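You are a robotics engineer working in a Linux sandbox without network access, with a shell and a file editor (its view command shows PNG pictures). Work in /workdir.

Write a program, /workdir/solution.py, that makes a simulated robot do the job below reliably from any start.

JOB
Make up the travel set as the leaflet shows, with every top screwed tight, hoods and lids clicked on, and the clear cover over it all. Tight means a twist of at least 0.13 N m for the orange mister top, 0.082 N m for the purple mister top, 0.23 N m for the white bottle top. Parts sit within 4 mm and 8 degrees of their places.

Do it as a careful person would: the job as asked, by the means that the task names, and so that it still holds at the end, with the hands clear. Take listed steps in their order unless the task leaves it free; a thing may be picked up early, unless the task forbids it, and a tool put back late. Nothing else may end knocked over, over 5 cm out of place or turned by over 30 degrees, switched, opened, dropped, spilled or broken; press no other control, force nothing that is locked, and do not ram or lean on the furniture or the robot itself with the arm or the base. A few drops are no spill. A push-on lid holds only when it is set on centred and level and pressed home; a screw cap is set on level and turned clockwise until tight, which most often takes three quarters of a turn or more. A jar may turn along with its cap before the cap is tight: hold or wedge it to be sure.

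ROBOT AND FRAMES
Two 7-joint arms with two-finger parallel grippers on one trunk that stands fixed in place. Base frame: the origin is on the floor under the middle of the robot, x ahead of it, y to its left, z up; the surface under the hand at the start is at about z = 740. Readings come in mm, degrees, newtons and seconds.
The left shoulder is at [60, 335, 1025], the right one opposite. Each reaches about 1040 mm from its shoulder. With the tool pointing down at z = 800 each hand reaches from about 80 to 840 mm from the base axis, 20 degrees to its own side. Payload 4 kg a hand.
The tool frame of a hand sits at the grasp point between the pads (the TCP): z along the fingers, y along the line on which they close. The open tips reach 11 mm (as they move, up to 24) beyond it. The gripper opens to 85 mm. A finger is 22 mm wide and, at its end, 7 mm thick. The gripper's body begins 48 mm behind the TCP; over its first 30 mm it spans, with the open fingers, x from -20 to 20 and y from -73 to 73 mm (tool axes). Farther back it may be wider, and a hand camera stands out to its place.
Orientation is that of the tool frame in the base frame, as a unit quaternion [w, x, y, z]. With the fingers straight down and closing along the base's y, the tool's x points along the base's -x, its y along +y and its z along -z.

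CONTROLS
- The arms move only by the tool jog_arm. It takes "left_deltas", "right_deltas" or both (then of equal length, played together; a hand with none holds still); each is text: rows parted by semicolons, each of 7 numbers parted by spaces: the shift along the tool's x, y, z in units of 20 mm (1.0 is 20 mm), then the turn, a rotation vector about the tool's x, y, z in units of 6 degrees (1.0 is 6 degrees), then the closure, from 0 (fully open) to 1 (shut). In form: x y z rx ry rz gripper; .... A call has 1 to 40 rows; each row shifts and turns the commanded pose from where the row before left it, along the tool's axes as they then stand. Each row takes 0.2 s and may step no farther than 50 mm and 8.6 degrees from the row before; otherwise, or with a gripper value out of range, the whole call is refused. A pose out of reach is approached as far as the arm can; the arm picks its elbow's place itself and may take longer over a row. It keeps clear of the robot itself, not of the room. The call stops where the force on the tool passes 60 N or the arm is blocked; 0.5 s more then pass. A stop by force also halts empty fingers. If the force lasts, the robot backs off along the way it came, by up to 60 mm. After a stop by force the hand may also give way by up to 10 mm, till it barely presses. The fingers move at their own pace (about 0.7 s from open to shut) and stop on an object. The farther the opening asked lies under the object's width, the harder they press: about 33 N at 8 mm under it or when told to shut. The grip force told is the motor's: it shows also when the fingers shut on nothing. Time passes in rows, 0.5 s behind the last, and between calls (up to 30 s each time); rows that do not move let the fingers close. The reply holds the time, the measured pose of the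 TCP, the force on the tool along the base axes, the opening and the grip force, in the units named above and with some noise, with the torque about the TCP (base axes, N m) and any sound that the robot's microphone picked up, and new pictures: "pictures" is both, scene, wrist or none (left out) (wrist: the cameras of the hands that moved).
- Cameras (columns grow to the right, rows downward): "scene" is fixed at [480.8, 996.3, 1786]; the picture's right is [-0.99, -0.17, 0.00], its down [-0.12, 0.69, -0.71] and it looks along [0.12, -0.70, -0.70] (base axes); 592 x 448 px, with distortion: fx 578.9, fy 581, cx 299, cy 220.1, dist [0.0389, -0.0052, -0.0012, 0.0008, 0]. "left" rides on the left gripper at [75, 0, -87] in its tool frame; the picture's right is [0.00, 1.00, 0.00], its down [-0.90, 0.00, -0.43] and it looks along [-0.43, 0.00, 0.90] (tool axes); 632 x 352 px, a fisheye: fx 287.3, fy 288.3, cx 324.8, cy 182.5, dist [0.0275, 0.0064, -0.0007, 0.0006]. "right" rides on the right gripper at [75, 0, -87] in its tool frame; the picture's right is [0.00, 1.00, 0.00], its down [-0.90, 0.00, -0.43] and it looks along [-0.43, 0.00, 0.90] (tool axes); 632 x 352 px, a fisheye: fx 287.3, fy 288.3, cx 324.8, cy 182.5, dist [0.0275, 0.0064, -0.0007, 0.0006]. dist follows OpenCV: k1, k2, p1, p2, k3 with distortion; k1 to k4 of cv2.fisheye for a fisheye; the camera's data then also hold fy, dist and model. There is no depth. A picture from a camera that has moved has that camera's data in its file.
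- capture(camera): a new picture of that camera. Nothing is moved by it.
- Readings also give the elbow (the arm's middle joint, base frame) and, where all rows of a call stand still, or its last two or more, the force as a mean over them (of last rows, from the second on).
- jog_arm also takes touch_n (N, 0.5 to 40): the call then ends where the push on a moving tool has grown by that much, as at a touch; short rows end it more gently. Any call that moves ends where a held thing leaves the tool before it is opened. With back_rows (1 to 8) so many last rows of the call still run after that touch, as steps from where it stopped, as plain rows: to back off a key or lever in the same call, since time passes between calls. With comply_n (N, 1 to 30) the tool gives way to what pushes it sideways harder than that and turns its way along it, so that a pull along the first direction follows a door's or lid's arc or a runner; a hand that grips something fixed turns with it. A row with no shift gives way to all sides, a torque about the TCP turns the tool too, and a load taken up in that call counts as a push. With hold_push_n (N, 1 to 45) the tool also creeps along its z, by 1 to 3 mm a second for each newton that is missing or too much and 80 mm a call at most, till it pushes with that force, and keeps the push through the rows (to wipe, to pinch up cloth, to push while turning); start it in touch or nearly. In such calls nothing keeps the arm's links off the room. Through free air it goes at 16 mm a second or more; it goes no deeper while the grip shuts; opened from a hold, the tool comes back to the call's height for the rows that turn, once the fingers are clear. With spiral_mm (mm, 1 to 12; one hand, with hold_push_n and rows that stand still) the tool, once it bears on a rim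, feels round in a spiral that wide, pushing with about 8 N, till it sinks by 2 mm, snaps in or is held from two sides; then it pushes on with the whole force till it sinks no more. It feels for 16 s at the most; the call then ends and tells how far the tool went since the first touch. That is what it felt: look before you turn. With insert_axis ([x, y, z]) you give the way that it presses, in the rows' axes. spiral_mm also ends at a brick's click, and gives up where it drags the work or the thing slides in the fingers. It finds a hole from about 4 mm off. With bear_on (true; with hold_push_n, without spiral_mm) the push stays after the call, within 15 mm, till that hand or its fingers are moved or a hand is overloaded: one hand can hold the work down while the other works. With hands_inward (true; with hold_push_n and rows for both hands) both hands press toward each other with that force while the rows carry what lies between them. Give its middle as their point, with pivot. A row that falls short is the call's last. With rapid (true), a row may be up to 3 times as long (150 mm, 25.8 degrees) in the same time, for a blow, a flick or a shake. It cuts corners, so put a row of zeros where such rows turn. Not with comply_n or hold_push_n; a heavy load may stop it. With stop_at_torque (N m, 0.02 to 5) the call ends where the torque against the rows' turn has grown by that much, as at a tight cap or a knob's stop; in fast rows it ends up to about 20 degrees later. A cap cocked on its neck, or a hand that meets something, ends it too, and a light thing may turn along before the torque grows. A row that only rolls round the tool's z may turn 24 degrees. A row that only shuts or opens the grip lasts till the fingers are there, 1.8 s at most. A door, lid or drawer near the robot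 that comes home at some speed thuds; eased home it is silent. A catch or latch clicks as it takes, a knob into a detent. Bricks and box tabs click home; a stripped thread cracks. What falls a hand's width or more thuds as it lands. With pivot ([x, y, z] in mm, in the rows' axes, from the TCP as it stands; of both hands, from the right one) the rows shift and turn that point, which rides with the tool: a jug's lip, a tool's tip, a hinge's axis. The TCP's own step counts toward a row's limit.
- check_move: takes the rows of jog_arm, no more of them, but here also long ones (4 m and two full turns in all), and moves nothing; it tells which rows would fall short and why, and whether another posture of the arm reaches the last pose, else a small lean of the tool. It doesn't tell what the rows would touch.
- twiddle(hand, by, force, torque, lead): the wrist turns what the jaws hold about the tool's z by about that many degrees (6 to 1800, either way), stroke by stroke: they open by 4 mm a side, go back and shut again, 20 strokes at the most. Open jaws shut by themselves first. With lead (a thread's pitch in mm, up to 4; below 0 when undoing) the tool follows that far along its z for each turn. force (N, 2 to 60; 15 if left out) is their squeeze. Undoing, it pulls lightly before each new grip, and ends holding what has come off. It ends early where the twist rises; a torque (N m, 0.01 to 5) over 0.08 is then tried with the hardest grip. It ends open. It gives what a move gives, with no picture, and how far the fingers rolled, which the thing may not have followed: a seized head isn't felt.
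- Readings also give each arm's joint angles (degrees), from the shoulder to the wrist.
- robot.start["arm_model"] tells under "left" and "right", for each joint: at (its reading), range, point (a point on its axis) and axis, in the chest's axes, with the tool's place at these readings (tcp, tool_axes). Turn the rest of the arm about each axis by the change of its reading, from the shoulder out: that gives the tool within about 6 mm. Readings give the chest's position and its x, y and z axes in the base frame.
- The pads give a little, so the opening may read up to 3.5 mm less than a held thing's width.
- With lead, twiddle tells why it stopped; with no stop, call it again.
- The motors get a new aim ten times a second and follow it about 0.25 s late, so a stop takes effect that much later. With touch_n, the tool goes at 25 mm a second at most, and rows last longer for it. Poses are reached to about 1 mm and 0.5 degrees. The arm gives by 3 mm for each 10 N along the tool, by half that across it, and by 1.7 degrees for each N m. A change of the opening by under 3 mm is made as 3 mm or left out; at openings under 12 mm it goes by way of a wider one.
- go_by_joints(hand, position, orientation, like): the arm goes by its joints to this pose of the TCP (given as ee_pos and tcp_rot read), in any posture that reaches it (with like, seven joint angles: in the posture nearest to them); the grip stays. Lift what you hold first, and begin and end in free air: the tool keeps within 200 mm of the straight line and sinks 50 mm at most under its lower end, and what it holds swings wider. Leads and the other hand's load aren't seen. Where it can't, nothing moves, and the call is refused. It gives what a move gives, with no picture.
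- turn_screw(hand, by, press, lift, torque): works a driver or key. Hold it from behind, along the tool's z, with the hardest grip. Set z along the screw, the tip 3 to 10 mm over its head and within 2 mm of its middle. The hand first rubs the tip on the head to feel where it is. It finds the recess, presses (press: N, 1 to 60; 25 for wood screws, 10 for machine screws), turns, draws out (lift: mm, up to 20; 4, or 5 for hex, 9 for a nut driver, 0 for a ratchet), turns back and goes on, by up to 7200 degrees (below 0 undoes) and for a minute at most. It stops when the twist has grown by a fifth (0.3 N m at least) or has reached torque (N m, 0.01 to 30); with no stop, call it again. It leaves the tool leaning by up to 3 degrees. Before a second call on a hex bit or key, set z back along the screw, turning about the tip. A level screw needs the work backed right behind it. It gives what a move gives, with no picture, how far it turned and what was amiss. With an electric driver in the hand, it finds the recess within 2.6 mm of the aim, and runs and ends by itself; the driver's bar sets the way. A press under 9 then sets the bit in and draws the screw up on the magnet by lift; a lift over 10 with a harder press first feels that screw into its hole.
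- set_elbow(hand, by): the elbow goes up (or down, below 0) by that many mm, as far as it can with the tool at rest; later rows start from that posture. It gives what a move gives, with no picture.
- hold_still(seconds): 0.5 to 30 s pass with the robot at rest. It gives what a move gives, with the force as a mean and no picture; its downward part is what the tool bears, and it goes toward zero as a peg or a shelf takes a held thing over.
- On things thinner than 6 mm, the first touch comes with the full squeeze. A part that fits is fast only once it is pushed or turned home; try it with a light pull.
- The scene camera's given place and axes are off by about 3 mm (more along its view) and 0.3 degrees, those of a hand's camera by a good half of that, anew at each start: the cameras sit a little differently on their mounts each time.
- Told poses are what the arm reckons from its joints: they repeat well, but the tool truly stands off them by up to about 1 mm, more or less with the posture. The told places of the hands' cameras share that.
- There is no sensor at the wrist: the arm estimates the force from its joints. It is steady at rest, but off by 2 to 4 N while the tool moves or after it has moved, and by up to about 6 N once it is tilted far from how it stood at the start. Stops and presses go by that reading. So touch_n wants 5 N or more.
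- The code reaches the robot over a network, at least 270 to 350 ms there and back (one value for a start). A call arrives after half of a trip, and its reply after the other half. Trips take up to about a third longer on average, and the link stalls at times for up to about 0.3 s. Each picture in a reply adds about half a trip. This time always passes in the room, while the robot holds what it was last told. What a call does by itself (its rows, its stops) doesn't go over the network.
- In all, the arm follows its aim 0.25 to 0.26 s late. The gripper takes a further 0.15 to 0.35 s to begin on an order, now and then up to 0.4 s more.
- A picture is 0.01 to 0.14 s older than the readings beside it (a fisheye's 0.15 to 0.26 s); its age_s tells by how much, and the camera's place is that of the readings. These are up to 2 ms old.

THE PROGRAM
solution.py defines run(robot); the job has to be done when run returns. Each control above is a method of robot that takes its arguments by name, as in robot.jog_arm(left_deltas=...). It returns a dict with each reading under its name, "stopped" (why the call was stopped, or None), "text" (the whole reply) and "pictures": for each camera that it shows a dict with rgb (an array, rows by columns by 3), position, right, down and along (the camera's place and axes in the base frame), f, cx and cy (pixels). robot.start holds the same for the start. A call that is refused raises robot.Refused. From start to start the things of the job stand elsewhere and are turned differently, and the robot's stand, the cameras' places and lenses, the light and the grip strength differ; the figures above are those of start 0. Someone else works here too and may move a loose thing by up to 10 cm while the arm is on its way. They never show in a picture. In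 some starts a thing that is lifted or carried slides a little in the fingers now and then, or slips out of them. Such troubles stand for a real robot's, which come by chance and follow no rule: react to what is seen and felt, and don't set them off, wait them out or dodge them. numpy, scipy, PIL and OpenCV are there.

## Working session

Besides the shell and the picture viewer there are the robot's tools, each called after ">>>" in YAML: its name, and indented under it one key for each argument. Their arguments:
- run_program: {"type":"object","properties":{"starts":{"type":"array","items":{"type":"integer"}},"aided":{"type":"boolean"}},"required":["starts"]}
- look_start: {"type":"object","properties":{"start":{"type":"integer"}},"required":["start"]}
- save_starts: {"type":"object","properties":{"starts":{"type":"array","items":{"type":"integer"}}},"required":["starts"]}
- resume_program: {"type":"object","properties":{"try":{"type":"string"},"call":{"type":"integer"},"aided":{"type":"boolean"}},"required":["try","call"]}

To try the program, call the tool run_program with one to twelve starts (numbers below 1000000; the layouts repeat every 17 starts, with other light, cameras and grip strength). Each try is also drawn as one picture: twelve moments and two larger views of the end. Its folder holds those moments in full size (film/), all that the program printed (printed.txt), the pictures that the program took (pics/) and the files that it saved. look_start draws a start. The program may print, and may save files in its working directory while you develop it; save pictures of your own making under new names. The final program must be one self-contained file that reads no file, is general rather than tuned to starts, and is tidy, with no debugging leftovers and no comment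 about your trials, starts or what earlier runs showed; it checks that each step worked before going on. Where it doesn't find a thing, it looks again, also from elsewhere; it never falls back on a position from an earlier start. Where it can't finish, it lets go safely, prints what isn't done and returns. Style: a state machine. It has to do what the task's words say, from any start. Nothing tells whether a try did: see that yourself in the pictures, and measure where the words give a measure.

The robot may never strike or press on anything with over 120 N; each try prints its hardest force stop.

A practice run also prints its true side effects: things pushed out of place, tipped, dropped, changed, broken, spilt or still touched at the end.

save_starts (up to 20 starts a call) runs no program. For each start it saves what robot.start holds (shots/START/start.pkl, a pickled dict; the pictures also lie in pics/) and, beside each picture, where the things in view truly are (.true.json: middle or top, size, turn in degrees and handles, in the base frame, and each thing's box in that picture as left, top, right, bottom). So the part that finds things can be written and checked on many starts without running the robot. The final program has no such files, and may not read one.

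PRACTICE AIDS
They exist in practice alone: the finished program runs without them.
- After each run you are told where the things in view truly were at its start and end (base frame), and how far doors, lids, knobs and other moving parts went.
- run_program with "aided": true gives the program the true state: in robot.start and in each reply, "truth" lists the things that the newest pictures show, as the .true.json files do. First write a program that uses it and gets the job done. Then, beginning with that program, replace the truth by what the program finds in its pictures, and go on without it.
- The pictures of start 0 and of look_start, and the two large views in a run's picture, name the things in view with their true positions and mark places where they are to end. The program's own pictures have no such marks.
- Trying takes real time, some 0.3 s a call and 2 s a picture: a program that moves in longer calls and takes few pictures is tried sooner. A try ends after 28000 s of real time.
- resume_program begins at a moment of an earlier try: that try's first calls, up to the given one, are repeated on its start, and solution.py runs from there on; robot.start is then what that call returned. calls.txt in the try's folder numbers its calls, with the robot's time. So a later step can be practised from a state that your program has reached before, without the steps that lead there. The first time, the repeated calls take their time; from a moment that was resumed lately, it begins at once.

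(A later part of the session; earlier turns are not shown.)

```bash
cd /workdir/dev/src; cat e_arm.py
```

```text
# ------------------------------------------------------------------------------------------------ moving

SHOULDERS = {'left': np.array([60.0, 335.0, 1025.0]), 'right': np.array([60.0, -335.0, 1025.0])}
REACH, FULL_REACH, UPPER_ARM, FOREARM, WRIST_BEND = 712.0, 724.0, 420.0, 314.0, 108.0


def bearing(side, xy):
    return azimuth(xy[:2] - SHOULDERS[side][:2])


@dataclass(frozen=True, eq=False)
class Pose:
    """Where the point between the finger tips is, and the hand's attitude."""
    grip: np.ndarray
    heading: float
    lean: float
    roll: float = 0.0

    @classmethod
    def of(cls, tcp, axes):
        heading = azimuth(axes[:, 1]) + 90
        x, _, z = turn(heading)[:, 0] @ axes
        return cls(tcp + GRIP_DEPTH * axes[:, 2], wrap(heading), azimuth((x, z)), -math.degrees(math.asin(axes[2, 1])))

    @property
    def axes(self):
        return attitude(self.heading, self.lean, self.roll)

    @property
    def tcp(self):
        return self.grip - GRIP_DEPTH * self.axes[:, 2]

    @property
    def ahead(self):
        return turn(self.heading)[:, 0]

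    def shifted(self, shift):
        return replace(self, grip=self.grip + shift)

    def over(self, xy):
        return replace(self, grip=point(xy, self.grip[2]))

    def at_height(self, z):
        return replace(self, grip=point(self.grip, z))

    def turn_to(self, other):
        """The changes of heading, lean and roll on the way to another pose. A wide turn goes by the front."""
        swing = wrap(other.heading - self.heading)
        swing = swing if abs(swing) < 120 else wrap(other.heading) - wrap(self.heading)
        return np.array([swing, other.lean - self.lean, other.roll - self.roll])

    def toward(self, other, share):
        return Pose(self.grip + share * (other.grip - self.grip),
                    *((self.heading, self.lean, self.roll) + share * self.turn_to(other)))

    def arm_line(self, side):
        """From a shoulder to the wrist."""
        return self.tcp - 309.5 * self.axes[:, 2] - SHOULDERS[side]

    def spare(self, side, reach=REACH):
        """How much is left of an arm's range here. It is less than 0 if the arm can't take this pose."""
        line = self.arm_line(side)
        length = np.linalg.norm(line)
        at_wrist = math.acos(np.clip((FOREARM ** 2 + length ** 2 - UPPER_ARM ** 2) / (2 * FOREARM * length), -1, 1))
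        bend = math.degrees(math.acos(self.axes[:, 2] @ unit(line)) - at_wrist)
        return min(reach - length, 2 * (length - 300), 4 * (WRIST_BEND - bend))

    def within_reach(self, side):
        """The same pose, leaned forward and drawn toward the shoulder as far as need be."""
        pose = replace(self, lean=max(self.lean, min(0.0, 0.4 * (self.grip[2] - 960))))
        x, y, z = pose.arm_line(side)
        share = min(1.0, math.sqrt(REACH ** 2 - z ** 2) / math.hypot(x, y))
        return pose.shifted((share - 1) * np.array([x, y, 0.0]))


PARKED = {'left': Pose(np.array([400.0, 450.0, 1040.0]), 20, 10),
          'right': Pose(np.array([400.0, -450.0, 1040.0]), -20, 10)}


class Arm:
    """One arm with its gripper and camera. It keeps track of the pose that it was last told."""

    def __init__(self, robot, side, reading):
        self.robot, self.side, self.reading = robot, side, reading
        self.width = min(85.0, self.opening)
        self.told_tcp, self.told_axes = self.tcp, self.axes
        self.parked, self.sounds = False, []
        self.camera_offset, self.white = np.zeros(3), None

    def read(self, name):
        return np.array(self.reading['%s_%s' % (self.side, name)], float)

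    @property
    def tcp(self):
        return self.read('ee_pos')

    @property
    def axes(self):
        return Rotation.from_quat(np.roll(self.read('tcp_rot'), -1)).as_matrix()

    @property
    def pose(self):
        return Pose.of(self.tcp, self.axes)

    @property
    def told(self):
        return Pose.of(self.told_tcp, self.told_axes)

    @property
    def opening(self):
        return float(self.read('opening'))

    @property
    def push(self):
        return self.read('wrist_force')[2]

    @property
    def holding(self):
        return self.opening > self.width + 1.8

    @property
    def heard_click(self):
        return any('snap' in text or 'click' in text for text in self.sounds)

    def hulls(self):
        """Sets of points whose convex hulls cover the fingers."""
        return [self.tcp + corners @ self.axes.T for corners in finger_corners(self.opening)]

    def resync(self, share=1.0):
        """Takes the measured pose for the told one, so that the next move makes up for the difference."""
        error = Rotation.from_matrix(self.axes @ self.told_axes.T).as_rotvec()
        self.told_tcp = self.told_tcp + share * (self.tcp - self.told_tcp)
        self.told_axes = Rotation.from_rotvec(share * error).as_matrix() @ self.told_axes

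    def _note(self, reply):
        self.reading.clear()
        self.reading.update(reply)
        self.sounds += [text for text in reply['text'].splitlines() if text.startswith('heard')]

    def move(self, *stages, pace=25.0, swing=7.5, rest=0, **options):
        """Goes through stages, each a pose or an opening. Returns whether a touch, if allowed for, ended the move."""
        self.parked = False
        rows = []
        for stage in stages:
            if isinstance(stage, Pose):
                start = self.told
                angle = np.linalg.norm(start.turn_to(stage))
                count = max(1, math.ceil(max(np.linalg.norm(stage.grip - start.grip) / pace, angle / swing)))
                rows += [self._row(start.toward(stage, (i + 1) / count)) for i in range(count)]
            else:
                self.width = min(85.0, max(0.0, stage))
                rows.append(self._row())
        rows += [self._row()] * rest
        for first in range(0, len(rows), 40):
            self._note(self.robot.jog_arm(**{self.side + '_deltas': '; '.join(rows[first:first + 40])}, **options))
            stopped = self.reading['stopped']
            if stopped or 'out of reach' in self.reading['text']:
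                self.resync()
                touched = stopped and 'held thing left' not in stopped
                if touched and 'touch_n' in options:
                    return True
                raise (Knock if touched else Trouble)('the %s arm stopped: %s' % (self.side, stopped or 'out of reach'))
        return False

    def _row(self, pose=None):
        row = np.zeros(6)
        if pose is not None:
            row[:3] = self.told_axes.T @ (pose.tcp - self.told_tcp) / 20
            row[3:] = Rotation.from_matrix(self.told_axes.T @ pose.axes).as_rotvec(degrees=True) / 6
            self.told_tcp, self.told_axes = pose.tcp, pose.axes
        return ' '.join('%.5f' % value for value in (*row, 1 - self.width / 85))

    def line_up(self, pose, tolerance, spot=(0.0, 0.0, GRIP_DEPTH)):
        """Comes down to a pose again and again, till a spot (tool frame) is where it should be, seen from above."""
        for _ in range(6):
            self.move(pose.shifted(8 * UP), pose, pace=8)
            if np.linalg.norm(self.read('wrist_force')) > 15:
                raise Knock('the %s hand presses on something' % self.side)
            if apart(self.tcp + self.axes @ spot, pose.tcp + pose.axes @ spot) < tolerance:
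                return
            self.resync(0.75)

    def rise(self, height=TRAVEL_HEIGHT):
        """Goes straight up out of the work, and on to a height at which nothing is in the way."""
        self.resync()
        if self.told.grip[2] < height - 5:
            heights = np.arange(self.told.grip[2], height, 30)[1:]
            self.move(*(self.told.at_height(z).within_reach(self.side) for z in (*heights, height)))

    def travel(self, pose):
        """A long move through free air, into a posture that suits the work."""
        self.rise()
        self.parked = False
        first_joint = (1 if self.side == 'right' else -1) * bearing(self.side, pose.grip) - 35
        for lean in np.linspace(pose.lean, 20, 4):
            pose = replace(pose, lean=lean).within_reach(self.side)
            try:
                self._note(self.robot.go_by_joints(
                    hand=self.side, position=pose.tcp.tolist(), like=[first_joint, 40, -60, 100, 70, 45, -60],
                    orientation=np.roll(Rotation.from_matrix(pose.axes).as_quat(), 1).tolist()))
                break
            except self.robot.Refused:
                self.move(self.told.toward(PARKED[self.side], 0.3).within_reach(self.side))
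        else:
            raise Trouble('the %s arm finds no way' % self.side)
        self.resync()
        if self.reading['stopped']:
            raise Knock('the %s arm stopped: %s' % (self.side, self.reading['stopped']))

    def park(self):
        if not self.parked:
            self.travel(PARKED[self.side])
            self.parked = True

    def look(self, *stages):
        """Takes a picture, at rest at the end of a move."""
        self.move(*stages, rest=2, pictures='wrist')
        pictures = self.reading.get('pictures') or {}
        if self.side not in pictures:
            pictures = self.robot.capture(camera=self.side)['pictures']
        return View(pictures[self.side], self.tcp, self.axes, self.opening, self.camera_offset, self.white)

    def calibrate(self, views):
        """Learns the camera's true place and its colour cast from some views, and gives them back corrected."""
        self.camera_offset, self.white = camera_offset(views), np.median([view.table for view in views], 0)
        return [View(view.picture, view.tcp, view.tool, view.opening, self.camera_offset, self.white) for view in views]


class Load:
    """A part as it sits in a hand, in the tool's frame."""

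    def __init__(self, part, tcp, axes):
        self.kind, self.surface = part.kind, (part.surface() - tcp) @ axes
        self.foot, self.axis = axes.T @ (part.centre() - tcp), axes.T @ part.axis
        self.yaw = part.yaw - Pose.of(tcp, axes).heading

    @classmethod
    def gripped(cls, part, pose):
        """A part that the fingers have closed on, and so have brought into the plane midway between them."""
        across, axis = pose.axes[:, 1], np.array(part.axis)
        middle = part.middle - across * (across @ (part.middle - pose.grip))
        yaw = pose.heading + 90 if part.kind is SPATULA else part.yaw
        return cls(Thing.about(part.kind, middle, unit(axis - across * (across @ axis)), yaw), pose.tcp, pose.axes)

    def at(self, tcp, axes):
        foot = tcp + axes @ self.foot
        return Thing(self.kind, foot[:2], foot[2], self.yaw + Pose.of(tcp, axes).heading, tuple(axes @ self.axis))

    def pose(self, thing, heading, roll=0.0):
        """The hand's pose in which the part is where a thing stands."""
        lean = wrap(math.degrees(math.atan2(self.axis[0], -self.axis[2])) - pitch_of(thing.axis, heading))
        return Pose(thing.centre() - attitude(heading, lean, roll) @ (self.foot - (0, 0, GRIP_DEPTH)), heading, lean, roll)
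```

```bash
cd /workdir/dev/src; cat f_plan.py; cat ../x6.py; cat ../lib.py
```

```text
# ---------------------------------------------------------------------------------------------- planning

@dataclass(frozen=True)
class Hold:
    """How a part sits in a hand.

    With the part upright the hand has this lean, and the point between its tips is at this height over the
    part's foot and this far short of its axis.
    """
    lean: float
    height: float
    short: float = 0.0

    def pose(self, thing, heading, roll=0.0):
        pitch = pitch_of(thing.axis, heading)
        grip = thing.centre(self.height) - self.short * attitude(heading, -pitch, roll)[:, 0]
        return Pose(grip, heading, wrap(self.lean - pitch), roll)

    def serves(self, kind, tilt):
        """Whether a hand with this hold can leave a part on the table at a tilt."""
        poses = [self.pose(tilted(kind, tilt, 0), heading) for heading in (0, 180)]
        return any(LEANS[0] < pose.lean < LEANS[1] and hand_at(pose, GRASPS[kind].loose)[:, 2].min() > TABLE + 1 for pose in poses)

    def contact(self, span):
        """The length along which the pads touch a stretch of the part."""
        heights = np.arange(*span) + 0.5
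        x, _, z = attitude(0, self.lean).T @ (np.full_like(heights, self.short), 0 * heights, heights - self.height)
        return np.count_nonzero((np.abs(x) < 10.5) & (z < 10.5) & (z > -26))


@dataclass(frozen=True)
class Grasp:
    """How a kind of thing is taken.

    It has its width over a span of heights. Standing, it is gripped at one height and with one of the leans.
    Set down at one of the tilts it stands, falls onto its foot, or lies. If it stays on the rim of its place, it
    is tried in so many rings round the aim.
    """
    width: float
    span: tuple
    height: float
    leans: tuple = (37, 30, 44, 23, 14, 5)
    tilts: tuple = (0, 90)
    squeeze: float = 9.0
    rings: int = 2

    @property
    def wide(self):
        return self.width + 13

    @property
    def loose(self):
        return self.width + 7

    @property
    def usual(self):
        """The holds for a standing part, each with its merit."""
        return [(-1.5 * rank, Hold(lean, self.height)) for rank, lean in enumerate(self.leans)]

    @property
    def possible(self):
        """All holds in which the pads have enough of the part, each with its merit."""
        low, high = self.span
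        heights = np.linspace(low - 6, high + 6, 7)
        holds = [Hold(*values) for values in itertools.product(range(-175, 180, 10), heights, np.linspace(-10, 10, 7))]
        return [(min(hold.contact(self.span), 20) / 3 - abs(hold.height - (low + high) / 2) / 12, hold)
                for hold in holds if hold.contact(self.span) >= 6]


GRASPS = {MISTER: Grasp(33, (4, 66), 60), CAP: Grasp(27, (0, 22), 19, tilts=(0, 20, 90)),
          POT: Grasp(42.6, (0, 21), 28.5, (25, 32, 18, 8), (0, 25, 90), rings=1),
          LID: Grasp(45, (0, 11), 17, (25, 32, 39, 15, 5), (0, 45, 65, 86), rings=1),
          FUNNEL: Grasp(11, (36, 54), 52, (25, 32, 18, 8), (0, 35, 110), rings=0),
          DROPPER: Grasp(14, (57, 78), 70, (18, 24, 30), (90,)), SPATULA: Grasp(16, (53, 78), 68, (18, 24, 30), (90,)),
          COVER: Grasp(15.5, (115, 131), 131, (50, 44, 56), (0,), 12, rings=1),
          **dict.fromkeys((GREEN, YELLOW, PINK), Grasp(36, (4, 62), 55)),
          **dict.fromkeys((ORANGE_TOP, PURPLE_TOP), Grasp(24, (0, 16), 17.5, tilts=(90,))),
          **dict.fromkeys(HOODS, Grasp(22, (0, 24), 19, tilts=(0, 15, 90), squeeze=5))}
# The least and the greatest lean of a hand at work.
LEANS = (-46, 71)
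# A part that is set down with a greater tilt stays lying.
LYING = 80.0
# The hand that holds a bottle in its well does so with the very tips, this far short of the bottle's axis.
HOLD_BACK = 4.0


@dataclass(frozen=True)
class Step:
    """A part and its well. Heights of its foot: on the rim, set in, and fastened by a twist (N m) or a click."""
    kind: object
    well: int
    rim: float
    seat: float
    home: float = None
    twist: float = None

    def __str__(self):
        return self.kind.name + ('' if self.well is None else ' at well %d' % (self.well + 1))


STEPS = (*(Step(kind, well, PLATE, 748) for well, kind in enumerate((MISTER, MISTER, GREEN, YELLOW, PINK))),
         Step(ORANGE_TOP, 0, 838, 828, 824.5, 0.13), Step(PURPLE_TOP, 1, 838, 828, 824.5, 0.082),
         Step(ORANGE_HOOD, 0, 862.5, 843, 842), Step(PURPLE_HOOD, 1, 862.5, 843, 842),
         *(Step(CAP, well, 834, 825, 821, 0.23) for well in (2, 3, 4)),
         *(Step(POT, well, PLATE, 758) for well in (5, 6)), *(Step(LID, well, 788, 782, 779) for well in (5, 6)),
         Step(FUNNEL, 7, PLATE, 758), Step(DROPPER, 8, PLATE, 748), Step(SPATULA, 9, PLATE, 748),
         Step(COVER, None, PLATE, 761))


@functools.cache
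def tilted(kind, tilt, heading):
    """A part that rests on the table with its middle over the origin, and leans toward a heading."""
    return Thing.about(kind, np.zeros(3), -attitude(heading, -tilt)[:, 2], heading).resting(TABLE)


def hand_at(pose, opening):
    return pose.tcp + hand_points(round(opening)) @ pose.axes.T


def clearance(points, things, floor=TABLE):
    """The least distance of some points from the table and the things on it."""
    points = points[(points[:, 2] < 900) & (points[:, 0] > TABLE_EDGE - 25)]
    gaps = [25.0, points[:, 2].min(initial=900) - floor]
    for thing in things:
        reach = 175 if isinstance(thing.kind, Fixture) else 50 if thing.upright else 125
        near = points[np.abs(points[:, :2] - thing.xy).max(1) < reach]
        if len(near) and min(gaps) > 0:
            gaps.append(thing.distance(near).min())
    return min(gaps)


def around(xy, things):
    """The things other than the part that stands at a place."""
    return [thing for thing in things if apart(thing.xy, xy) > 8 or thing.kind in (CASE, RACK)]


def headings(side, thing):
    """The headings of a hand whose fingers close squarely on a thing."""
    toward = bearing(side, thing.xy)
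    if thing.kind in (SPATULA, COVER) and thing.tilt < 45:
        options = thing.yaw + np.array((90, 270) if thing.kind is SPATULA else (0, 180))
    elif thing.upright:
        options = toward + np.arange(-72, 73, 8)
    else:
        turns = np.arange(0, 360, 10)
        options = azimuth(thing.axis) + turns[np.abs(np.sin(np.radians(turns))) * math.hypot(*thing.axis[:2]) < 0.14]
    return [toward + aside for aside in wrap(options - toward) if abs(aside) <= 100]


def straight_rise(kind):
    """How far a part is lifted straight up, to come clear of its neighbours."""
    return 60 + 0.6 * kind.tail


def rate(side, pose, opening, thing, others):
    """How good a pose on a thing is to work in. It is less than 0 if the hand doesn't fit or can't rise from there."""
    rise = 1005 - pose.grip[2] if thing.kind is COVER else straight_rise(thing.kind)
    spare = min(pose.spare(side), pose.shifted(rise * UP).spare(side, FULL_REACH))
    if spare < 0 or not LEANS[0] < pose.lean < LEANS[1]:
        return -1
    points = hand_at(pose, opening)
    if clearance(points, others if thing.kind is COVER else [thing] + others) < 1:
        return -1
    beside = [other for other in others if other.distance(point(pose.grip, TABLE)) > 0]
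    aside = wrap(pose.heading - bearing(side, pose.grip))
    return (min(clearance(points, beside, 0), 12) + 4 * min(spare / 120, 1) + 3 * math.cos(math.radians(aside)) ** 3
            + 6 - abs(pose.roll) / 3)


def best_pose(side, thing, hold, opening, things, rolls=(0,)):
    """The best pose of a hand with a hold on a thing, after its rating."""
    others = around(thing.xy, things)
    poses = [hold.pose(thing, heading, roll) for heading in headings(side, thing) for roll in rolls]
    return max([(-1, None)] + [(rate(side, pose, opening, thing, others), pose) for pose in poses], key=lambda entry: entry[0])


def ways_to_take(part, holds, things):
    """The best ways to take a part, two for each hand and lean: (rating, merit, side, hold, pose)."""
    ways, rolls = {}, (0, 16, -16) if abs(part.tilt - 90) < 10 else (0,)
    for side, (merit, hold) in itertools.product(HANDS, sorted(holds, key=lambda entry: -entry[0])):
        found = ways.setdefault((side, hold.lean), [])
        if len(found) < 2:
            rating, pose = best_pose(side, part, hold, GRASPS[part.kind].wide, things, rolls)
            if rating >= 0:
                found.append((rating, merit, side, hold, pose))
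    return [way for found in ways.values() for way in found]


@dataclass(frozen=True)
class Transfer:
    """A hand, its hold, its poses for taking a part and for leaving it, and the part as it is left."""
    side: str
    hold: Hold
    take: Pose
    leave: Pose
    end: Thing


def best_transfer(ways, end, things):
    """The best of some ways to take a part that also serves for leaving it as the end stands. None if there is none."""
    plans = []
    for first, merit, side, hold, take in ways:
        second, leave = best_pose(side, end, hold, GRASPS[end.kind].loose, things)
        if second >= 0:
            plans.append((min(first, second) + 0.3 * max(first, second) + merit, Transfer(side, hold, take, leave, end)))
    return max(plans, key=lambda plan: plan[0])[1] if plans else None


def direct_transfer(part, goal, things):
    """The transfer that takes a part to its goal in one go, if there is one."""
    grasp = GRASPS[part.kind]
    plan = best_transfer(ways_to_take(part, grasp.usual, things), goal, things) if part.tilt < 20 else None
    if plan is None and 0 not in grasp.tilts:
        holds = [(merit - hold.lean / 10, hold) for merit, hold in grasp.possible if 0 < hold.lean < 70]
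        plan = best_transfer(ways_to_take(part, holds, things), goal, things)
    return plan


def free_spots(part, things, tilt=0.0):
    """The part, imagined with a tilt at the roomiest free places of the table's front, the best first."""
    chart, spots = Chart((TABLE_EDGE - 10, -500), (900, 500), 5), []
    ground = np.stack([chart.x, chart.y, np.full_like(chart.x, TABLE)], -1)
    room = np.min([chart.x - TABLE_EDGE] + [thing.distance(ground) for thing in things], 0).astype(np.float32)
    for yaw in range(0, 360, 45) if tilt else (0, -45, -90) if part.kind is COVER else (0,):
        model = tilted(part.kind, tilt, yaw)
        shadow = np.zeros((81, 81), np.uint8)
        cv2.fillConvexPoly(shadow, cv2.convexHull(np.round(model.surface()[:, :2] / chart.pitch + 40).astype(np.int32)), 1)
        left = cv2.erode(room, shadow)
        score = np.minimum(left, 50) + 30 - 0.03 * np.hypot(chart.x - part.xy[0], chart.y - part.xy[1])
        score *= (left > (25 if tilt else 12)) * (chart.x < 700) * (np.abs(chart.y) < 340)
        spots += [(value, replace(model, xy=model.xy + xy)) for xy, value in chart.peaks(score, 6 if tilt else 14, 45) if value > 0]
    return [spot for _, spot in sorted(spots, key=lambda entry: -entry[0])]


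def plan_transfer(part, goal, things, tilts):
    """The next move of a part: to its goal, or else to a spot, at one of some tilts, from which it gets there.

    None if there is no such move.
    """
    grasp, plan = GRASPS[part.kind], direct_transfer(part, goal, things)
    if plan or not tilts:
        return plan
    holds = [(merit + 8 * part.upright, hold) for merit, hold in grasp.usual] + (part.kind is not COVER) * grasp.possible
    for tilt in tilts:
        ways = ways_to_take(part, [(merit, hold) for merit, hold in holds if hold.serves(part.kind, tilt)], things)
        plans = (best_transfer(ways, spot, things) for spot in free_spots(part, things, tilt))
        for plan in itertools.islice(filter(None, plans), 16):
            spot = plan.end
            if tilt < LYING and plan_transfer(settled(spot), goal, things, ()):
                return plan
            if tilt > LYING and plan_transfer(spot, goal, things, [other for other in tilts if other < LYING]):
                return plan
    return None


def plan_setting_down(begun, load, part, goal, things):
    """Leads a transfer that has begun to a spot from which the part gets to its goal. None if there is no such spot."""
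    for spot in free_spots(part, things, GRASPS[part.kind].tilts[0]):
        plan = best_transfer([(0, 0, begun.side, load, begun.take)], spot, things)
        if plan and direct_transfer(spot, goal, things):
            return plan
    return None


def settled(part):
    """A tilted part as it stands on the table once it has fallen onto its foot."""
    return Thing(part.kind, part.middle[:2], TABLE, part.yaw)


def clear_way(start, end, opening, things, load=None, margin=10):
    """Poses from the start to over the end, which rise only as the hand and its load (tool frame) have to."""
    shares = np.linspace(0, 1, 2 + int(apart(start.grip, end.grip) / 18 + np.linalg.norm(start.turn_to(end)) / 8))
    height, way = start.grip[2], []
    for pose in (start.toward(end, share) for share in shares):
        while height < 1020:
            level = pose.at_height(height)
            points = [hand_at(level, opening)] + ([] if load is None else [level.tcp + load @ level.axes.T])
            if clearance(np.vstack(points), things) >= margin:
                break
            height += 3
        way.append(pose.at_height(height))
    return way


def clear_height(start, end, *arguments, **options):
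    """The lowest height, from that of the end on, at which there is a level way from start to end."""
    return clear_way(start.at_height(end.grip[2]), end, *arguments, **options)[-1].grip[2]


def viewpoints(side, part, things):
    """Poses from which a hand's camera sees a part from close by and from several sides."""
    heading, poses = bearing(side, part.middle), []
    for farthest, aside in ((100, 0), (25, 90), (-25, 0), (25, -90)):
        for back in range(farthest, farthest - 76, -15):
            camera, lean = part.middle + turn(heading) @ (-back, aside, 175), 25 + back / 4
            pose = Pose(camera - attitude(heading, lean) @ CAMERA, heading, lean).within_reach(side)
            if pose.spare(side, FULL_REACH) > 0:
                break
        poses.append(pose)
    height = max(850, part.highest + 60, *(clear_height(a, b, 85, things, margin=25) for a, b in zip(poses, poses[1:])))
    return [pose.at_height(height).within_reach(side) for pose in poses]


def plan_screwing(top, case, things):
    """Chooses the hand that turns a top and the ends of its stroke, and the other hand's pose on the bottle."""
    grasp, plans = GRASPS[top.kind], []
    others = around(top.xy, things)
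    across = wrap(case.yaw + 90, 180)
    for side, away in (('left', 1), ('right', -1)):
        holds = [Pose(point(top.xy, 795), across + away * angle, 70) for angle in range(20, -11, -5)]
        holds = [pose.shifted(-HOLD_BACK * pose.ahead) for pose in holds]
        hold = next((pose for pose in holds if clearance(hand_at(pose, 45), others) > 4), None)
        if hold is None:
            continue
        other_hand = cKDTree(hand_at(hold, 36))
        for lean in (40, 46, 52, 58):
            stroke = []
            for heading in np.sort(hold.heading - away * np.arange(68, 121, 2.5))[::-1]:
                pose = Pose(point(top.xy, top.foot + grasp.height), heading, lean)
                points = hand_at(pose.shifted(-4 * UP), grasp.loose)
                fits = (pose.shifted(20 * UP).spare(side) > 0 and clearance(points, others) > 4
                        and other_hand.query(points, distance_upper_bound=20)[0].min() > 8)
                stroke = stroke + [pose] if fits else []
                if len(stroke) > 4:
                    plans.append((len(stroke) - 0.1 * lean, side, stroke[0], stroke[-1], hold))
    if not plans:
        raise Trouble('the hands have no room to screw on the ' + top.kind.name)
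    return max(plans, key=lambda plan: plan[0])[1:]
# experiment: collects pictures of fallen parts
import random
def _run(self):
    r = random.Random(int(self.robot.start['pictures']['left']['rgb'].sum() % 100000))
    self.survey(); fallen = []
    for i in (0, 1, 7, 8, 9):
        self.todo = [STEPS[i]] + [s for s in STEPS if s is not STEPS[i]]; self.progress = Progress(failures=1)
        try:
            state = self.choose
            while state.__name__ not in ('deliver', 'inspect'): state = state()
            if state.__name__ == 'inspect': continue
            arm = self.arm; arm.resync(); start = arm.told
            end = self.leaving(self.standing(self.step.rim + 6)); end = end.shifted(-45 * end.ahead)
            spot = start.toward(end, r.choice((r.uniform(0.1, 1), 1)))
            if i > 1: spot = spot.at_height(start.grip[2] + 25)
            spot = replace(spot, lean=spot.lean + r.choice((-24, 24))).shifted(10 * UP)
            self.carry(spot.at_height(clear_height(spot, spot, arm.opening, self.table.things(), self.load.surface)))
            try: arm.move(self.grasp.wide + 10, rest=6)
            except Trouble: pass
            log('!! DROP', i, self.carried.centre().round(0))
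        except Trouble as e: log('!! skip', e)
        self.load = None; self.clear_hands()
    self.todo = list(STEPS); self.progress = Progress()
    known = [th(t) for t in self.table.things()]
    rounds = []
    for _ in range(2):
        shift, heading = SURVEY_VARIANTS[self.surveys % 3]; self.surveys += 1; calls = []
        for side, places in SURVEY.items():
            arm = self.arms[side]; self.other(arm).park(); camera = attitude(heading, 25) @ CAMERA
            poses = [Pose(point(np.add(xy, shift), 1040) - camera, heading, 25).within_reach(side) for xy in places]
            arm.travel(poses[0].at_height(TRAVEL_HEIGHT)); calls += [arm.look(85, pose).call for pose in poses]
        rounds.append(calls)
    truth = self.robot.truth; close = []
    for t in truth:
        kind = MISTER if 'mister bottle' in t['name'] else ORANGE_HOOD if 'orange mister hood' in t['name'] else PURPLE_HOOD if 'purple mister hood' in t['name'] else None
        if kind and t['centre'][2] > 700:
            part = Thing.about(kind, np.add(t['centre'], (r.uniform(-15, 15), r.uniform(-15, 15), 0)), np.array([1.0, 0, 0]))
            arm = min(self.arms.values(), key=lambda arm: apart(part.middle, SHOULDERS[arm.side])); self.other(arm).park()
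            poses = viewpoints(arm.side, part, self.table.things())
            arm.travel(poses[0].at_height(max(TRAVEL_HEIGHT, poses[0].grip[2])))
            close.append((kind.name, t, part.middle, [arm.look(85, pose).call for pose in poses]))
    META['x6'] = dict(known=known, rounds=rounds, truth=truth, close=close)
Job.run = _run
import sys, glob, pickle, json
sys.path.insert(0,'/workdir/dev')
exec(''.join(open(f).read() for f in sorted(glob.glob('/workdir/dev/src/[a-y]_*.py'))))
np.set_printoptions(suppress=True, precision=2, linewidth=200)
from cam import tile, save
from data import survey
def qmat(q): return Rotation.from_quat([q[1], q[2], q[3], q[0]]).as_matrix()
def mkview(h,p,r,offset=(0,0,0),white=None): return View(p,np.array(r[h+'_ee_pos'],float),qmat(r[h+'_tcp_rot']),r[h+'_opening'],np.array(offset,float),white)
def oldview(path,offset=(0,0,0)):
    p,r=pickle.load(open(path,'rb'))
    h=min(HANDS,key=lambda h:np.linalg.norm(p['position']-r[h+'_ee_pos']))
    return mkview(h,p,r,offset),r
def sviews(s,cal=True):
    V,T=survey(s); out=[]
    for h in ('right','left'):
        vs=[mkview(*v) for v in V if v[0]==h]; o=camera_offset(vs) if cal else np.zeros(3); w=np.median([v.table for v in vs],0)
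        out+=[mkview(*v,o,w) for v in V if v[0]==h]
    return out,T
def draw(v,pts=(),box=None,k=3,gain=1.2,cols=((255,0,255),(0,255,255),(255,255,0),(0,255,0))):
    im=np.clip(v.rgb*gain,0,255).astype(np.uint8); x0,y0,x1,y1=box or (0,0,632,352)
    im=np.pad(im,((200,200),(200,200),(0,0)))[y0+200:y1+200,x0+200:x1+200]
    im=cv2.resize(im,None,fx=k,fy=k,interpolation=cv2.INTER_CUBIC)
    for P,c in zip(pts,cols):
        for u in v.project(P): cv2.circle(im,(int((u[0]-x0+.5)*k*16-8),int((u[1]-y0+.5)*k*16-8)),10,c,-1,cv2.LINE_AA,4)
    return im
NAMES={MISTER:'mister bottle',GREEN:'green sq',YELLOW:'yellow sq',PINK:'pink sq',ORANGE_TOP:'orange mister top',PURPLE_TOP:'purple mister top',ORANGE_HOOD:'orange mister hood',PURPLE_HOOD:'purple mister hood',CAP:'white bottle top',POT:'cream pot',LID:'lid',FUNNEL:'funnel',DROPPER:'dropper',SPATULA:'spatula'}
KINDS={k.name:k for k in list(NAMES)+[CASE,RACK,COVER]}
def world(s): return [Thing(KINDS[n],np.array(xy,float),f,y) for n,xy,f,y in pickle.load(open('/workdir/dev/worlds.pkl','rb'))[s]]
_META={}
def rview(run,call):
    d=rundir(run)
    if d not in _META: _META[d]=pickle.load(open(d+'/meta.pkl','rb'))
    side,p,tcp,tool,op,off,white=_META[d][call]
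    if d+'p' not in _META:
        fs=sorted((f for f in glob.glob(d+'/pics/*.png') if 'scene' not in f),key=lambda f:int(f.split('/')[-1].split('_')[0])); calls=sorted(k for k in _META[d] if isinstance(k,int)); M={}; i=0
        pos=[json.load(open(f[:-3]+'json'))['position'] if os.path.exists(f[:-3]+'json') else (0,0,0) for f in fs]
        for c in calls:
            for j in range(i,len(fs)):
                if np.linalg.norm(np.subtract(pos[j],_META[d][c][1]['position']))<0.15: M[c]=fs[j]; i=j+1; break
        _META[d+'p']=M
    p=dict(p,rgb=cv2.imread(_META[d+'p'][call])[...,::-1].copy()); v=View(p,tcp,tool,op,off,white); v.call=call; return v
import os
def meta(run): return pickle.load(open(rundir(run)+'/meta.pkl','rb'))
def gray(m): return np.repeat((np.clip(m,0,1)*255).astype(np.uint8)[...,None],3,2)
def rundir(run):
    d='/workdir/runs/'+run.rstrip('/')
    return d if os.path.isdir(d) else glob.glob(d+'*')[0]
```

```bash
cd /workdir/runs; cat /tmp/f.sh; ls 044_start19; head -c 5000 044_start19/printed.txt; echo; grep -v "^ *$" 044_start19/log.txt | cut -c1-220 | head -120
```

```text
f () 
{ 
    awk -v a=$2 -v b=$3 '$1>=a && $1<=b' ${R:-042}_start$1/log.txt | grep "$4" | sed 's/travel case[^;]*;//; s/np.float64//g; s/  */ /g' | cut -c1-${5:-230} | awk '{k=$0; sub(/^ *[0-9]+ */,"",k); if (k!=p) print; p=k}' | head -${6:-12}
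}
calls.txt
film
film.png
log.txt
meta.pkl
pics
printed.txt
solution.py
left | 20 | cpu 20

   0 == survey mister bottle at well 1
   1   . go_ l 10s [ 399.9  449.5 1040.2] h19.8 l9.8 r0.2 F [0.9, -1.4, 0.0] o 85.2 0.1 J [-92  19 -92 104  24  68 -26]  
   2   . go_ r 20s [ 534.  -329.8  949.8] h-0.0 l25.2 r-0.2 F [-1.1, 2.3, 0.4] o 85.2 0.1 J [-51  28 -70 114  53  40 -49]  
   3   . jog r 22s [ 533.5 -329.7  919. ] h-0.1 l24.7 r0.0 F [-1.7, 1.5, -1.3] o 85.2 0.1 J   
   3     truth travel case [730, 35] y-82 t0 [740, 770]; mister bottle [611, -186] y-87 t0 [740, 830]; mister bottle [629, -254] y-85 t0 [740, 830]
   4   . jog r 26s [ 533.4 -100.1  919.2] h0.0 l24.7 r0.2 F [-1.9, 1.6, -1.5] o 85.2 0.1 J   
   4     truth travel case [730, 35] y-82 t0 [740, 770]; mister bottle [611, -186] y-87 t0 [740, 830]; mister bottle [629, -254] y-85 t0 [740, 830]
   5   . jog r 29s [ 703.2 -100.   918.8] h0.0 l24.7 r0.1 F [-2.0, 1.6, 1.0] o 85.2 0.0 J   
   5     truth travel case [730, 35] y-82 t0 [740, 770]; mister bottle [611, -186] y-87 t0 [740, 830]; mister bottle [629, -254] y-85 t0 [740, 830]
   6   . jog r 32s [ 703.1 -330.1  917.6] h0.0 l24.7 r0.2 F [-1.2, 1.0, -0.6] o 85.2 0.0 J   
   6     truth travel case [730, 35] y-82 t0 [740, 770]; mister bottle [611, -186] y-87 t0 [740, 830]; mister bottle [629, -254] y-85 t0 [740, 830]
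   7   . jog r 34s [ 703.  -329.8  950.1] h0.0 l24.7 r0.2 F [-1.1, 0.5, -1.1] o 85.2 0.1 J   
   8   . go_ r 38s [ 400.  -450.3 1039.8] h-20.0 l9.9 r-0.2 F [-1.7, 0.4, -1.1] o 85.2 0.1 J [-92  19 -92 104  24  68 -26]  
   9   . go_ l 41s [533.9 369.7 949.9] h-0.1 l24.7 r0.0 F [0.5, 0.0, 0.4] o 85.2 0.1 J [-58  31 -73 114  52  41 -42]  
  10   . jog l 42s [533.8 370.2 918.5] h-0.0 l25.2 r-0.2 F [-0.3, -0.8, -0.6] o 85.2 0.0 J   
  10     truth travel case [730, 35] y-82 t0 [740, 770]; mister bottle [611, -186] y-87 t0 [740, 830]; mister bottle [629, -254] y-85 t0 [740, 830]
  11   . jog l 46s [534.4 120.3 919.1] h0.1 l25.2 r-0.0 F [-0.4, -0.7, -0.8] o 85.2 0.1 J   
  11     truth travel case [730, 35] y-82 t0 [740, 770]; mister bottle [611, -186] y-87 t0 [740, 830]; mister bottle [629, -254] y-85 t0 [740, 830]
  12   . jog l 49s [704.5 121.  919.4] h-0.0 l25.2 r-0.1 F [0.6, -0.8, -0.6] o 85.2 0.1 J   
  12     truth travel case [730, 35] y-82 t0 [740, 770]; mister bottle [611, -186] y-87 t0 [740, 830]; mister bottle [629, -254] y-85 t0 [740, 830]
  13   . jog l 53s [703.9 370.8 919. ] h-0.0 l25.2 r-0.1 F [-0.8, -1.5, -0.8] o 85.2 0.0 J   
  13     truth travel case [730, 35] y-82 t0 [740, 770]; mister bottle [611, -186] y-87 t0 [740, 830]; mister bottle [629, -254] y-85 t0 [740, 830]
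  13     case case(730.5,34.6,740.0 y-82.4 ax0.0,0.0) s0.96
  13     case case(730.1,34.5,740.0 y-262.6 ax0.0,0.0) s0.32
  13     world ['case(730.5,34.6,740.0 y-82.4 ax0.0,0.0)', 'rack(753.0,-266.0,740.0 y-111.0 ax0.0,0.0)', 'purple mi(787.5,-186.6,818.0 y-111.0 ax0.0,0.0)', 'orange mi(766.8,-238.0,818.0 y-111.0 ax0.0,0.0)', 'spatula(741.
  13 == choose mister bottle at well 1
  13     plan left mister bo(610.0,-186.0,740.0 y0.0 ax0.0,0.0) take [ 610. -186.  800.] h-43.4 l37.0 r0.0 leave [745.4 157.7 808. ] h-14.5 l37.0 r0.0 Hold(lean=37, height=60, short=0.0) 
  13 == approach mister bottle at well 1
  14   . jog l 68s [703.8 370.2 950.4] h0.1 l25.2 r-0.0 F [0.1, -0.3, -1.1] o 85.2 0.0 J   
  15   . go_ l 72s [ 610.1 -186.1  950.4] h-43.5 l37.0 r0.2 F [0.4, -1.2, -0.6] o 85.2 0.0 J [ 21  49 -46  73  57  39 -37]  
  16   . jog l 74s [ 610.3 -185.9  950.2] h-43.5 l37.0 r0.2 F [0.3, -1.2, -0.6] o 46.4 0.1 J   
  16     truth travel case [730, 35] y-82 t0 [740, 770]; mister bottle [611, -186] y-87 t0 [740, 830]; mister bottle [629, -254] y-85 t0 [740, 830]
  17   . jog l 76s [ 609.7 -185.8  851.6] h-43.5 l37.1 r-0.2 F [1.0, -1.9, -0.4] o 46.4 0.0 J   
  17     truth travel case [730, 35] y-82 t0 [740, 770]; mister bottle [611, -186] y-87 t0 [740, 830]; mister bottle [629, -254] y-85 t0 [740, 830]
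  17     fit mister bo(611.8,-182.0,740.0 y0.0 ax0.0,0.0) -> mister bo(611.4,-183.5,739.9 y0.0 ax0.0,0.0) top [ 611.37 -183.49  829.94] s0.62
  17 == grip mister bottle at well 1
  18   . jog l 78s [ 611.2 -183.1  849.7] h-43.5 l37.1 r-0.2 F [-0.4, -2.3, 0.8] o 46.4 0.0 J   
  19   . jog l 80s [ 610.9 -183.7  799.4] h-43.5 l37.1 r-0.2 F [0.8, -1.5, 1.0] o 46.4 0.0 J  {'touch_n': 8} 
  20   . jog l 83s [ 610.8 -183.8  799.4] h-43.5 l37.1 r-0.2 F [0.9, -1.4, 1.0] o 31.2 36.3 J   
  21   . jog l 84s [ 611.4 -184.   812.1] h-43.5 l37.1 r-0.2 F [-1.0, -0.7, -0.9] o 31.2 36.8 J   
  22   . jog l 91s [700.8 169.2 846.5] h-14.7 l13.1 r0.3 F [-0.1, -2.1, -0.3] o 31.2 36.9 J   
  23   . jog l 94s [700.9 169.2 846.7] h-14.2 l13.0 r0.2 F [0.1, -0.5, 0.1] o 56.4 0.0 J   
  23 !! DROP 0 [678. 175. 792.]
  24   . jog l 95s [700.9 169.2 846.7] h-14.2 l13.0 r0.2 F [0.0, -0.5, 0.1] o 56.4 0.2 J   
  25   . jog l 97s [701.6 169.6 949.7] h-14.1 l13.0 r0.2 F [1.2, -2.2, -1.0] o 56.4 0.1 J   
  26   . go_ l 102s [ 400.3  449.7 1040.4] h20.0 l10.1 r0.1 F [0.7, -0.5, -0.1] o 56.4 0.1 J [-93  19 -92 104  24  68 -25]  
  26 == choose mister bottle at well 2
  26     plan right mister bo(630.0,-254.0,740.0 y0.0 ax0.0,0.0) take [ 630. -254.  800.] h8.1 l37.0 r0.0 leave [753.3  98.2 808. ] h32.0 l37.0 r0.0 Hold(lean=37, height=60, short=0.0) 
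  26 == approach mister bottle at well 2
  27   . go_ r 107s [ 629.5 -253.7  949.4] h8.0 l36.9 r-0.3 F [-0.4, 1.2, 1.0] o 85.2 0.1 J [-32  33 -58 110  75  30 -65]  
  28   . jog r 109s [ 629.5 -254.2  949.7] h8.1 l36.9 r-0.1 F [-0.4, 1.3, 1.0] o 46.4 0.0 J   
  28     truth travel case [730, 35] y-82 t0 [740, 770]; mister bottle [732, 144] y-111 t89 [766, 807]; mister bottle [629, -254] y-85 t0 [740, 830]
  29   . jog r 111s [ 630.3 -253.6  852.2] h8.0 l37.1 r0.1 F [-2.1, 1.7, -1.0] o 46.4 0.1 J   
  29     truth travel case [730, 35] y-82 t0 [740, 770]; mister bottle [732, 144] y-111 t89 [766, 807]; mister bottle [629, -254] y-85 t0 [740, 830]
  29     fit mister bo(628.0,-254.5,740.0 y0.0 ax0.0,0.0) -> mister bo(627.8,-255.3,740.0 y0.0 ax-0.0,-0.0) top [ 627.77 -255.3   829.96] s0.58
  29 == grip mister bottle at well 2
  30   . jog r 113s [ 627.9 -255.   851.2] h8.0 l37.1 r0.1 F [-2.5, 2.4, -0.9] o 46.4 0.1 J   
  31   . jog r 115s [ 628.2 -254.1  800.8] h8.1 l37.1 r0.2 F [-1.5, 1.6, 1.2] o 46.4 0.1 J  {'touch_n': 8} 
  32   . jog r 118s [ 628.3 -254.4  801.2] h8.0 l37.1 r0.1 F [-1.2, 1.6, 4.1] o 32.0 37.3 J   
  33   . jog r 119s [ 628.3 -254.8  812.7] h8.0 l37.1 r0.1 F [-2.8, 1.0, 0.3] o 32.0 37.3 J   
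  34   . jog r 125s [708.   51.1 844.4] h30.5 l13.2 r0.1 F [-1.6, 1.1, 0.0] o 32.0 37.0 J   
  35   . jog r 128s [708.3  51.3 845.1] h30.5 l13.2 r0.1 F [-0.4, 0.5, -0.1] o 56.0 0.1 J   
  35 !! DROP 1 [686.  39. 789.]
  36   . jog r 129s [708.3  51.3 845.1] h30.5 l13.2 r0.1 F [-0.4, 0.6, -0.1] o 56.0 0.2 J   
  37   . jog r 131s [700.7  45.6 950.1] h30.5 l13.2 r0.1 F [-1.6, 0.4, -0.9] o 56.0 0.1 J   
  38   . go_ r 137s [ 400.5 -450.1 1039.8] h-20.1 l10.2 r0.1 F [0.1, 1.2, 1.4] o 56.0 0.0 J [-93  20 -93 105  24  68 -26]  
  38 == choose orange hood at well 1
  38     plan left orange ho(568.0,-254.0,740.0 y0.0 ax0.0,0.0) take [ 568. -254.  759.] h-65.2 l37.0 r0.0 leave [745.4 157.7 862. ] h-14.5 l37.0 r0.0 Hold(lean=37, height=19, short=0.0) 
  38 == approach orange hood at well 1
  39   . go_ l 144s [ 567.6 -254.4  949.8] h-65.0 l37.0 r-0.1 F [-1.3, -0.7, -1.0] o 56.4 0.1 J [ 18  61 -68  65  63  48 -14]  
  40   . jog l 146s [ 567.8 -254.   950.1] h-65.0 l37.0 r-0.1 F [-1.2, -0.6, -1.0] o 35.2 0.0 J   
  40     truth travel case [730, 35] y-82 t0 [740, 770]; mister bottle [732, 144] y-111 t89 [766, 807]; mister bottle [704, -31] y3 t89 [765, 807]; orange mister [569, -254] y-90 t0 [740, 764]; purple mister [654, -327] 
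  41   . jog l 149s [ 568.5 -253.2  785.9] h-65.4 l37.0 r-0.1 F [-0.5, -1.9, 0.2] o 35.2 0.1 J   
  41     truth travel case [730, 35] y-82 t0 [740, 770]; mister bottle [732, 144] y-111 t89 [766, 807]; mister bottle [704, -31] y3 t89 [765, 807]; orange mister [569, -254] y-90 t0 [740, 764]; purple mister [654, -327] 
  41     fit orange ho(569.7,-254.4,740.0 y0.0 ax0.0,0.0) -> orange ho(569.6,-254.0,740.0 y0.0 ax-0.0,0.0) top [ 569.61 -254.04  763.99] s0.75
  41 == grip orange hood at well 1
  42   . jog l 150s [ 570.2 -253.6  784.6] h-65.4 l37.0 r-0.1 F [-0.4, -0.2, -0.5] o 35.2 0.0 J   
  43   . jog l 152s [ 569.9 -254.2  758.9] h-65.4 l37.0 r-0.1 F [0.0, -2.5, 0.3] o 35.2 0.1 J  {'touch_n': 8} 
  44   . jog l 154s [ 569.9 -253.9  758.9] h-65.4 l37.0 r-0.1 F [0.1, -2.5, 0.5] o 21.6 18.3 J   
  45   . jog l 155s [ 570.5 -253.9  777.2] h-65.4 l37.0 r-0.1 F [0.9, -1.2, 0.9] o 21.6 18.6 J   
  46   . jog l 163s [703.3 167.8 813.4] h-14.5 l13.3 r0.1 F [-3.1, -1.2, 12.7] o 21.6 19.5 J   
  47   . jog l 166s [703.5 168.9 812.8] h-14.5 l13.3 r0.1 F [-0.2, -1.6, 1.0] o 44.8 0.2 J   
  47 !! DROP 7 [696. 171. 795.]
  48   . jog l 168s [703.5 168.9 812.8] h-14.5 l13.3 r0.1 F [-0.3, -1.6, 1.1] o 44.8 0.0 J   
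  49   . jog l 170s [703.6 168.1 941.7] h-14.5 l13.3 r-0.0 F [1.0, -1.0, -0.4] o 44.8 0.0 J   
  50   . go_ l 175s [ 400.   450.1 1040. ] h19.9 l10.0 r-0.0 F [1.8, -1.7, 0.8] o 44.8 0.2 J [-93  19 -92 104  24  68 -26]  
  50 == choose purple hood at well 2
  50     plan right purple ho(654.0,-326.0,740.0 y0.0 ax0.0,0.0) take [ 654. -326.  759.] h-7.1 l37.0 r0.0 leave [753.3  98.2 862. ] h32.0 l37.0 r0.0 Hold(lean=37, height=19, short=0.0) 
  50 == approach purple hood at well 2
  51   . go_ r 179s [ 653.8 -325.8  949.9] h-7.1 l37.1 r-0.0 F [-1.8, 1.0, -0.6] o 56.0 0.2 J [-32  34 -54 106  76  36 -74]  
  52   . jog r 181s [ 654.1 -325.7  950.3] h-7.1 l37.1 r-0.0 F [-1.8, 0.3, -0.9] o 35.2 0.0 J   
  52     truth travel case [730, 35] y-82 t0 [740, 770]; mister bottle [739, 145] y-115 t90 [762, 810]; mister bottle [704, -31] y3 t89 [765, 807]; orange mister [636, 231] y-58 t0 [740, 764]; purple mister [654, -327] y
  53   . jog r 184s [ 653.4 -325.5  786.1] h-7.1 l37.1 r-0.0 F [-2.5, 2.0, 0.3] o 35.2 0.1 J   
  53     truth travel case [730, 35] y-82 t0 [740, 770]; mister bottle [739, 145] y-115 t90 [762, 810]; mister bottle [704, -31] y3 t89 [765, 807]; orange mister [636, 231] y-58 t0 [740, 764]; purple mister [654, -327] y
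  53     fit purple ho(653.5,-326.0,740.0 y0.0 ax0.0,0.0) -> purple ho(653.4,-326.3,740.0 y0.0 ax-0.0,-0.0) top [ 653.4  -326.32  763.99] s0.59
  53 == grip purple hood at well 2
  54   . jog r 185s [ 653.8 -326.2  784.2] h-7.1 l37.1 r-0.0 F [-1.2, 2.3, -1.0] o 35.2 0.0 J   
  55   . jog r 187s [ 653.8 -326.1  758.7] h-7.1 l37.1 r-0.0 F [-1.7, 0.5, 0.7] o 35.2 0.2 J  {'touch_n': 8} 
  56   . jog r 189s [ 653.7 -326.   758.7] h-7.1 l37.1 r-0.0 F [-1.6, 0.5, 0.7] o 21.2 19.3 J   
  57   . jog r 190s [ 653.5 -326.   771. ] h-7.1 l37.1 r-0.0 F [-2.2, 2.4, 0.1] o 21.2 18.9 J   
  58   . jog r 197s [709.   13.8 813.3] h25.7 l62.1 r-0.3 F [-1.0, -2.3, 10.6] o 21.2 19.0 J   
  59   . jog r 200s [708.7  14.7 812.2] h25.9 l62.0 r-0.2 F [-0.8, 1.1, 0.2] o 45.2 0.0 J   
  59 !! DROP 8 [716.  18. 795.]
  60   . jog r 202s [708.7  14.7 812.2] h25.9 l62.0 r-0.2 F [-0.7, 1.1, 0.2] o 45.2 0.0 J   
  61   . jog r 204s [709.2  15.5 941.2] h26.4 l60.8 r-0.1 F [-1.0, 2.2, 0.5] o 45.2 0.1 J   
  62   . go_ r 211s [ 400.1 -450.4 1040.3] h-20.1 l10.1 r-0.3 F [-0.9, 1.8, -0.5] o 45.2 0.0 J [-93  19 -92 104  24  68 -26]  
  62 == choose white bottle top at well 3
  62     plan left white bot(552.0,-210.0,740.0 y0.0 ax0.0,0.0) take [ 552. -210.  759.] h-15.9 l37.0 r0.0 leave [761.2  38.7 844. ] h-22.9 l37.0 r0.0 Hold(lean=37, height=19, short=0.0) 
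  62 == approach white bottle top at well 3
  63   . go_ l 219s [ 552.2 -209.9  949.4] h-16.0 l36.7 r-0.0 F [-1.2, -0.8, -1.4] o 44.8 0.1 J [ 40  48 -36  70  66  57 -78]  
  64   . jog l 220s [ 552.2 -209.7  949.7] h-15.9 l36.7 r-0.2 F [-1.1, -0.9, -1.2] o 39.6 0.1 J   
  64     truth travel case [741, 92] y-83 t0 [740, 770]; mister bottle [751, 201] y-116 t90 [762, 810]; mister bottle [728, 48] y-18 t82 [760, 812]; orange mister [767, -238] y-112 t0 [750, 856]; purple mister [788, -187
  65   . jog l 223s [ 552.5 -210.3  784.7] h-15.9 l37.1 r-0.1 F [0.1, -0.9, 0.8] o 39.6 0.0 J   
  65     truth travel case [741, 92] y-83 t0 [740, 770]; mister bottle [751, 201] y-116 t90 [762, 810]; mister bottle [728, 48] y-18 t82 [760, 812]; orange mister [767, -238] y-112 t0 [750, 856]; purple mister [788, -187
  65     fit white bot(550.1,-209.9,740.0 y0.0 ax0.0,0.0) -> white bot(552.5,-210.0,740.0 y-0.0 ax0.0,-0.0) top [ 552.55 -210.    762.02] s0.78
  65 == grip white bottle top at well 3
  66   . jog l 224s [ 553.6 -209.8  782.5] h-15.9 l37.1 r-0.1 F [1.2, -1.2, 0.0] o 39.6 0.1 J   
  67   . jog l 226s [ 553.2 -210.3  758.9] h-15.9 l37.1 r-0.1 F [-0.9, -1.4, 0.0] o 39.6 0.0 J  {'touch_n': 8} 
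  68   . jog l 228s [ 553.4 -210.6  759.7] h-15.9 l37.1 r-0.1 F [-0.9, -1.5, 0.4] o 26.8 31.8 J   
  69   . jog l 230s [ 553.  -210.   783.2] h-15.8 l37.1 r-0.1 F [1.3, -0.3, -1.5] o 26.8 32.4 J   
```

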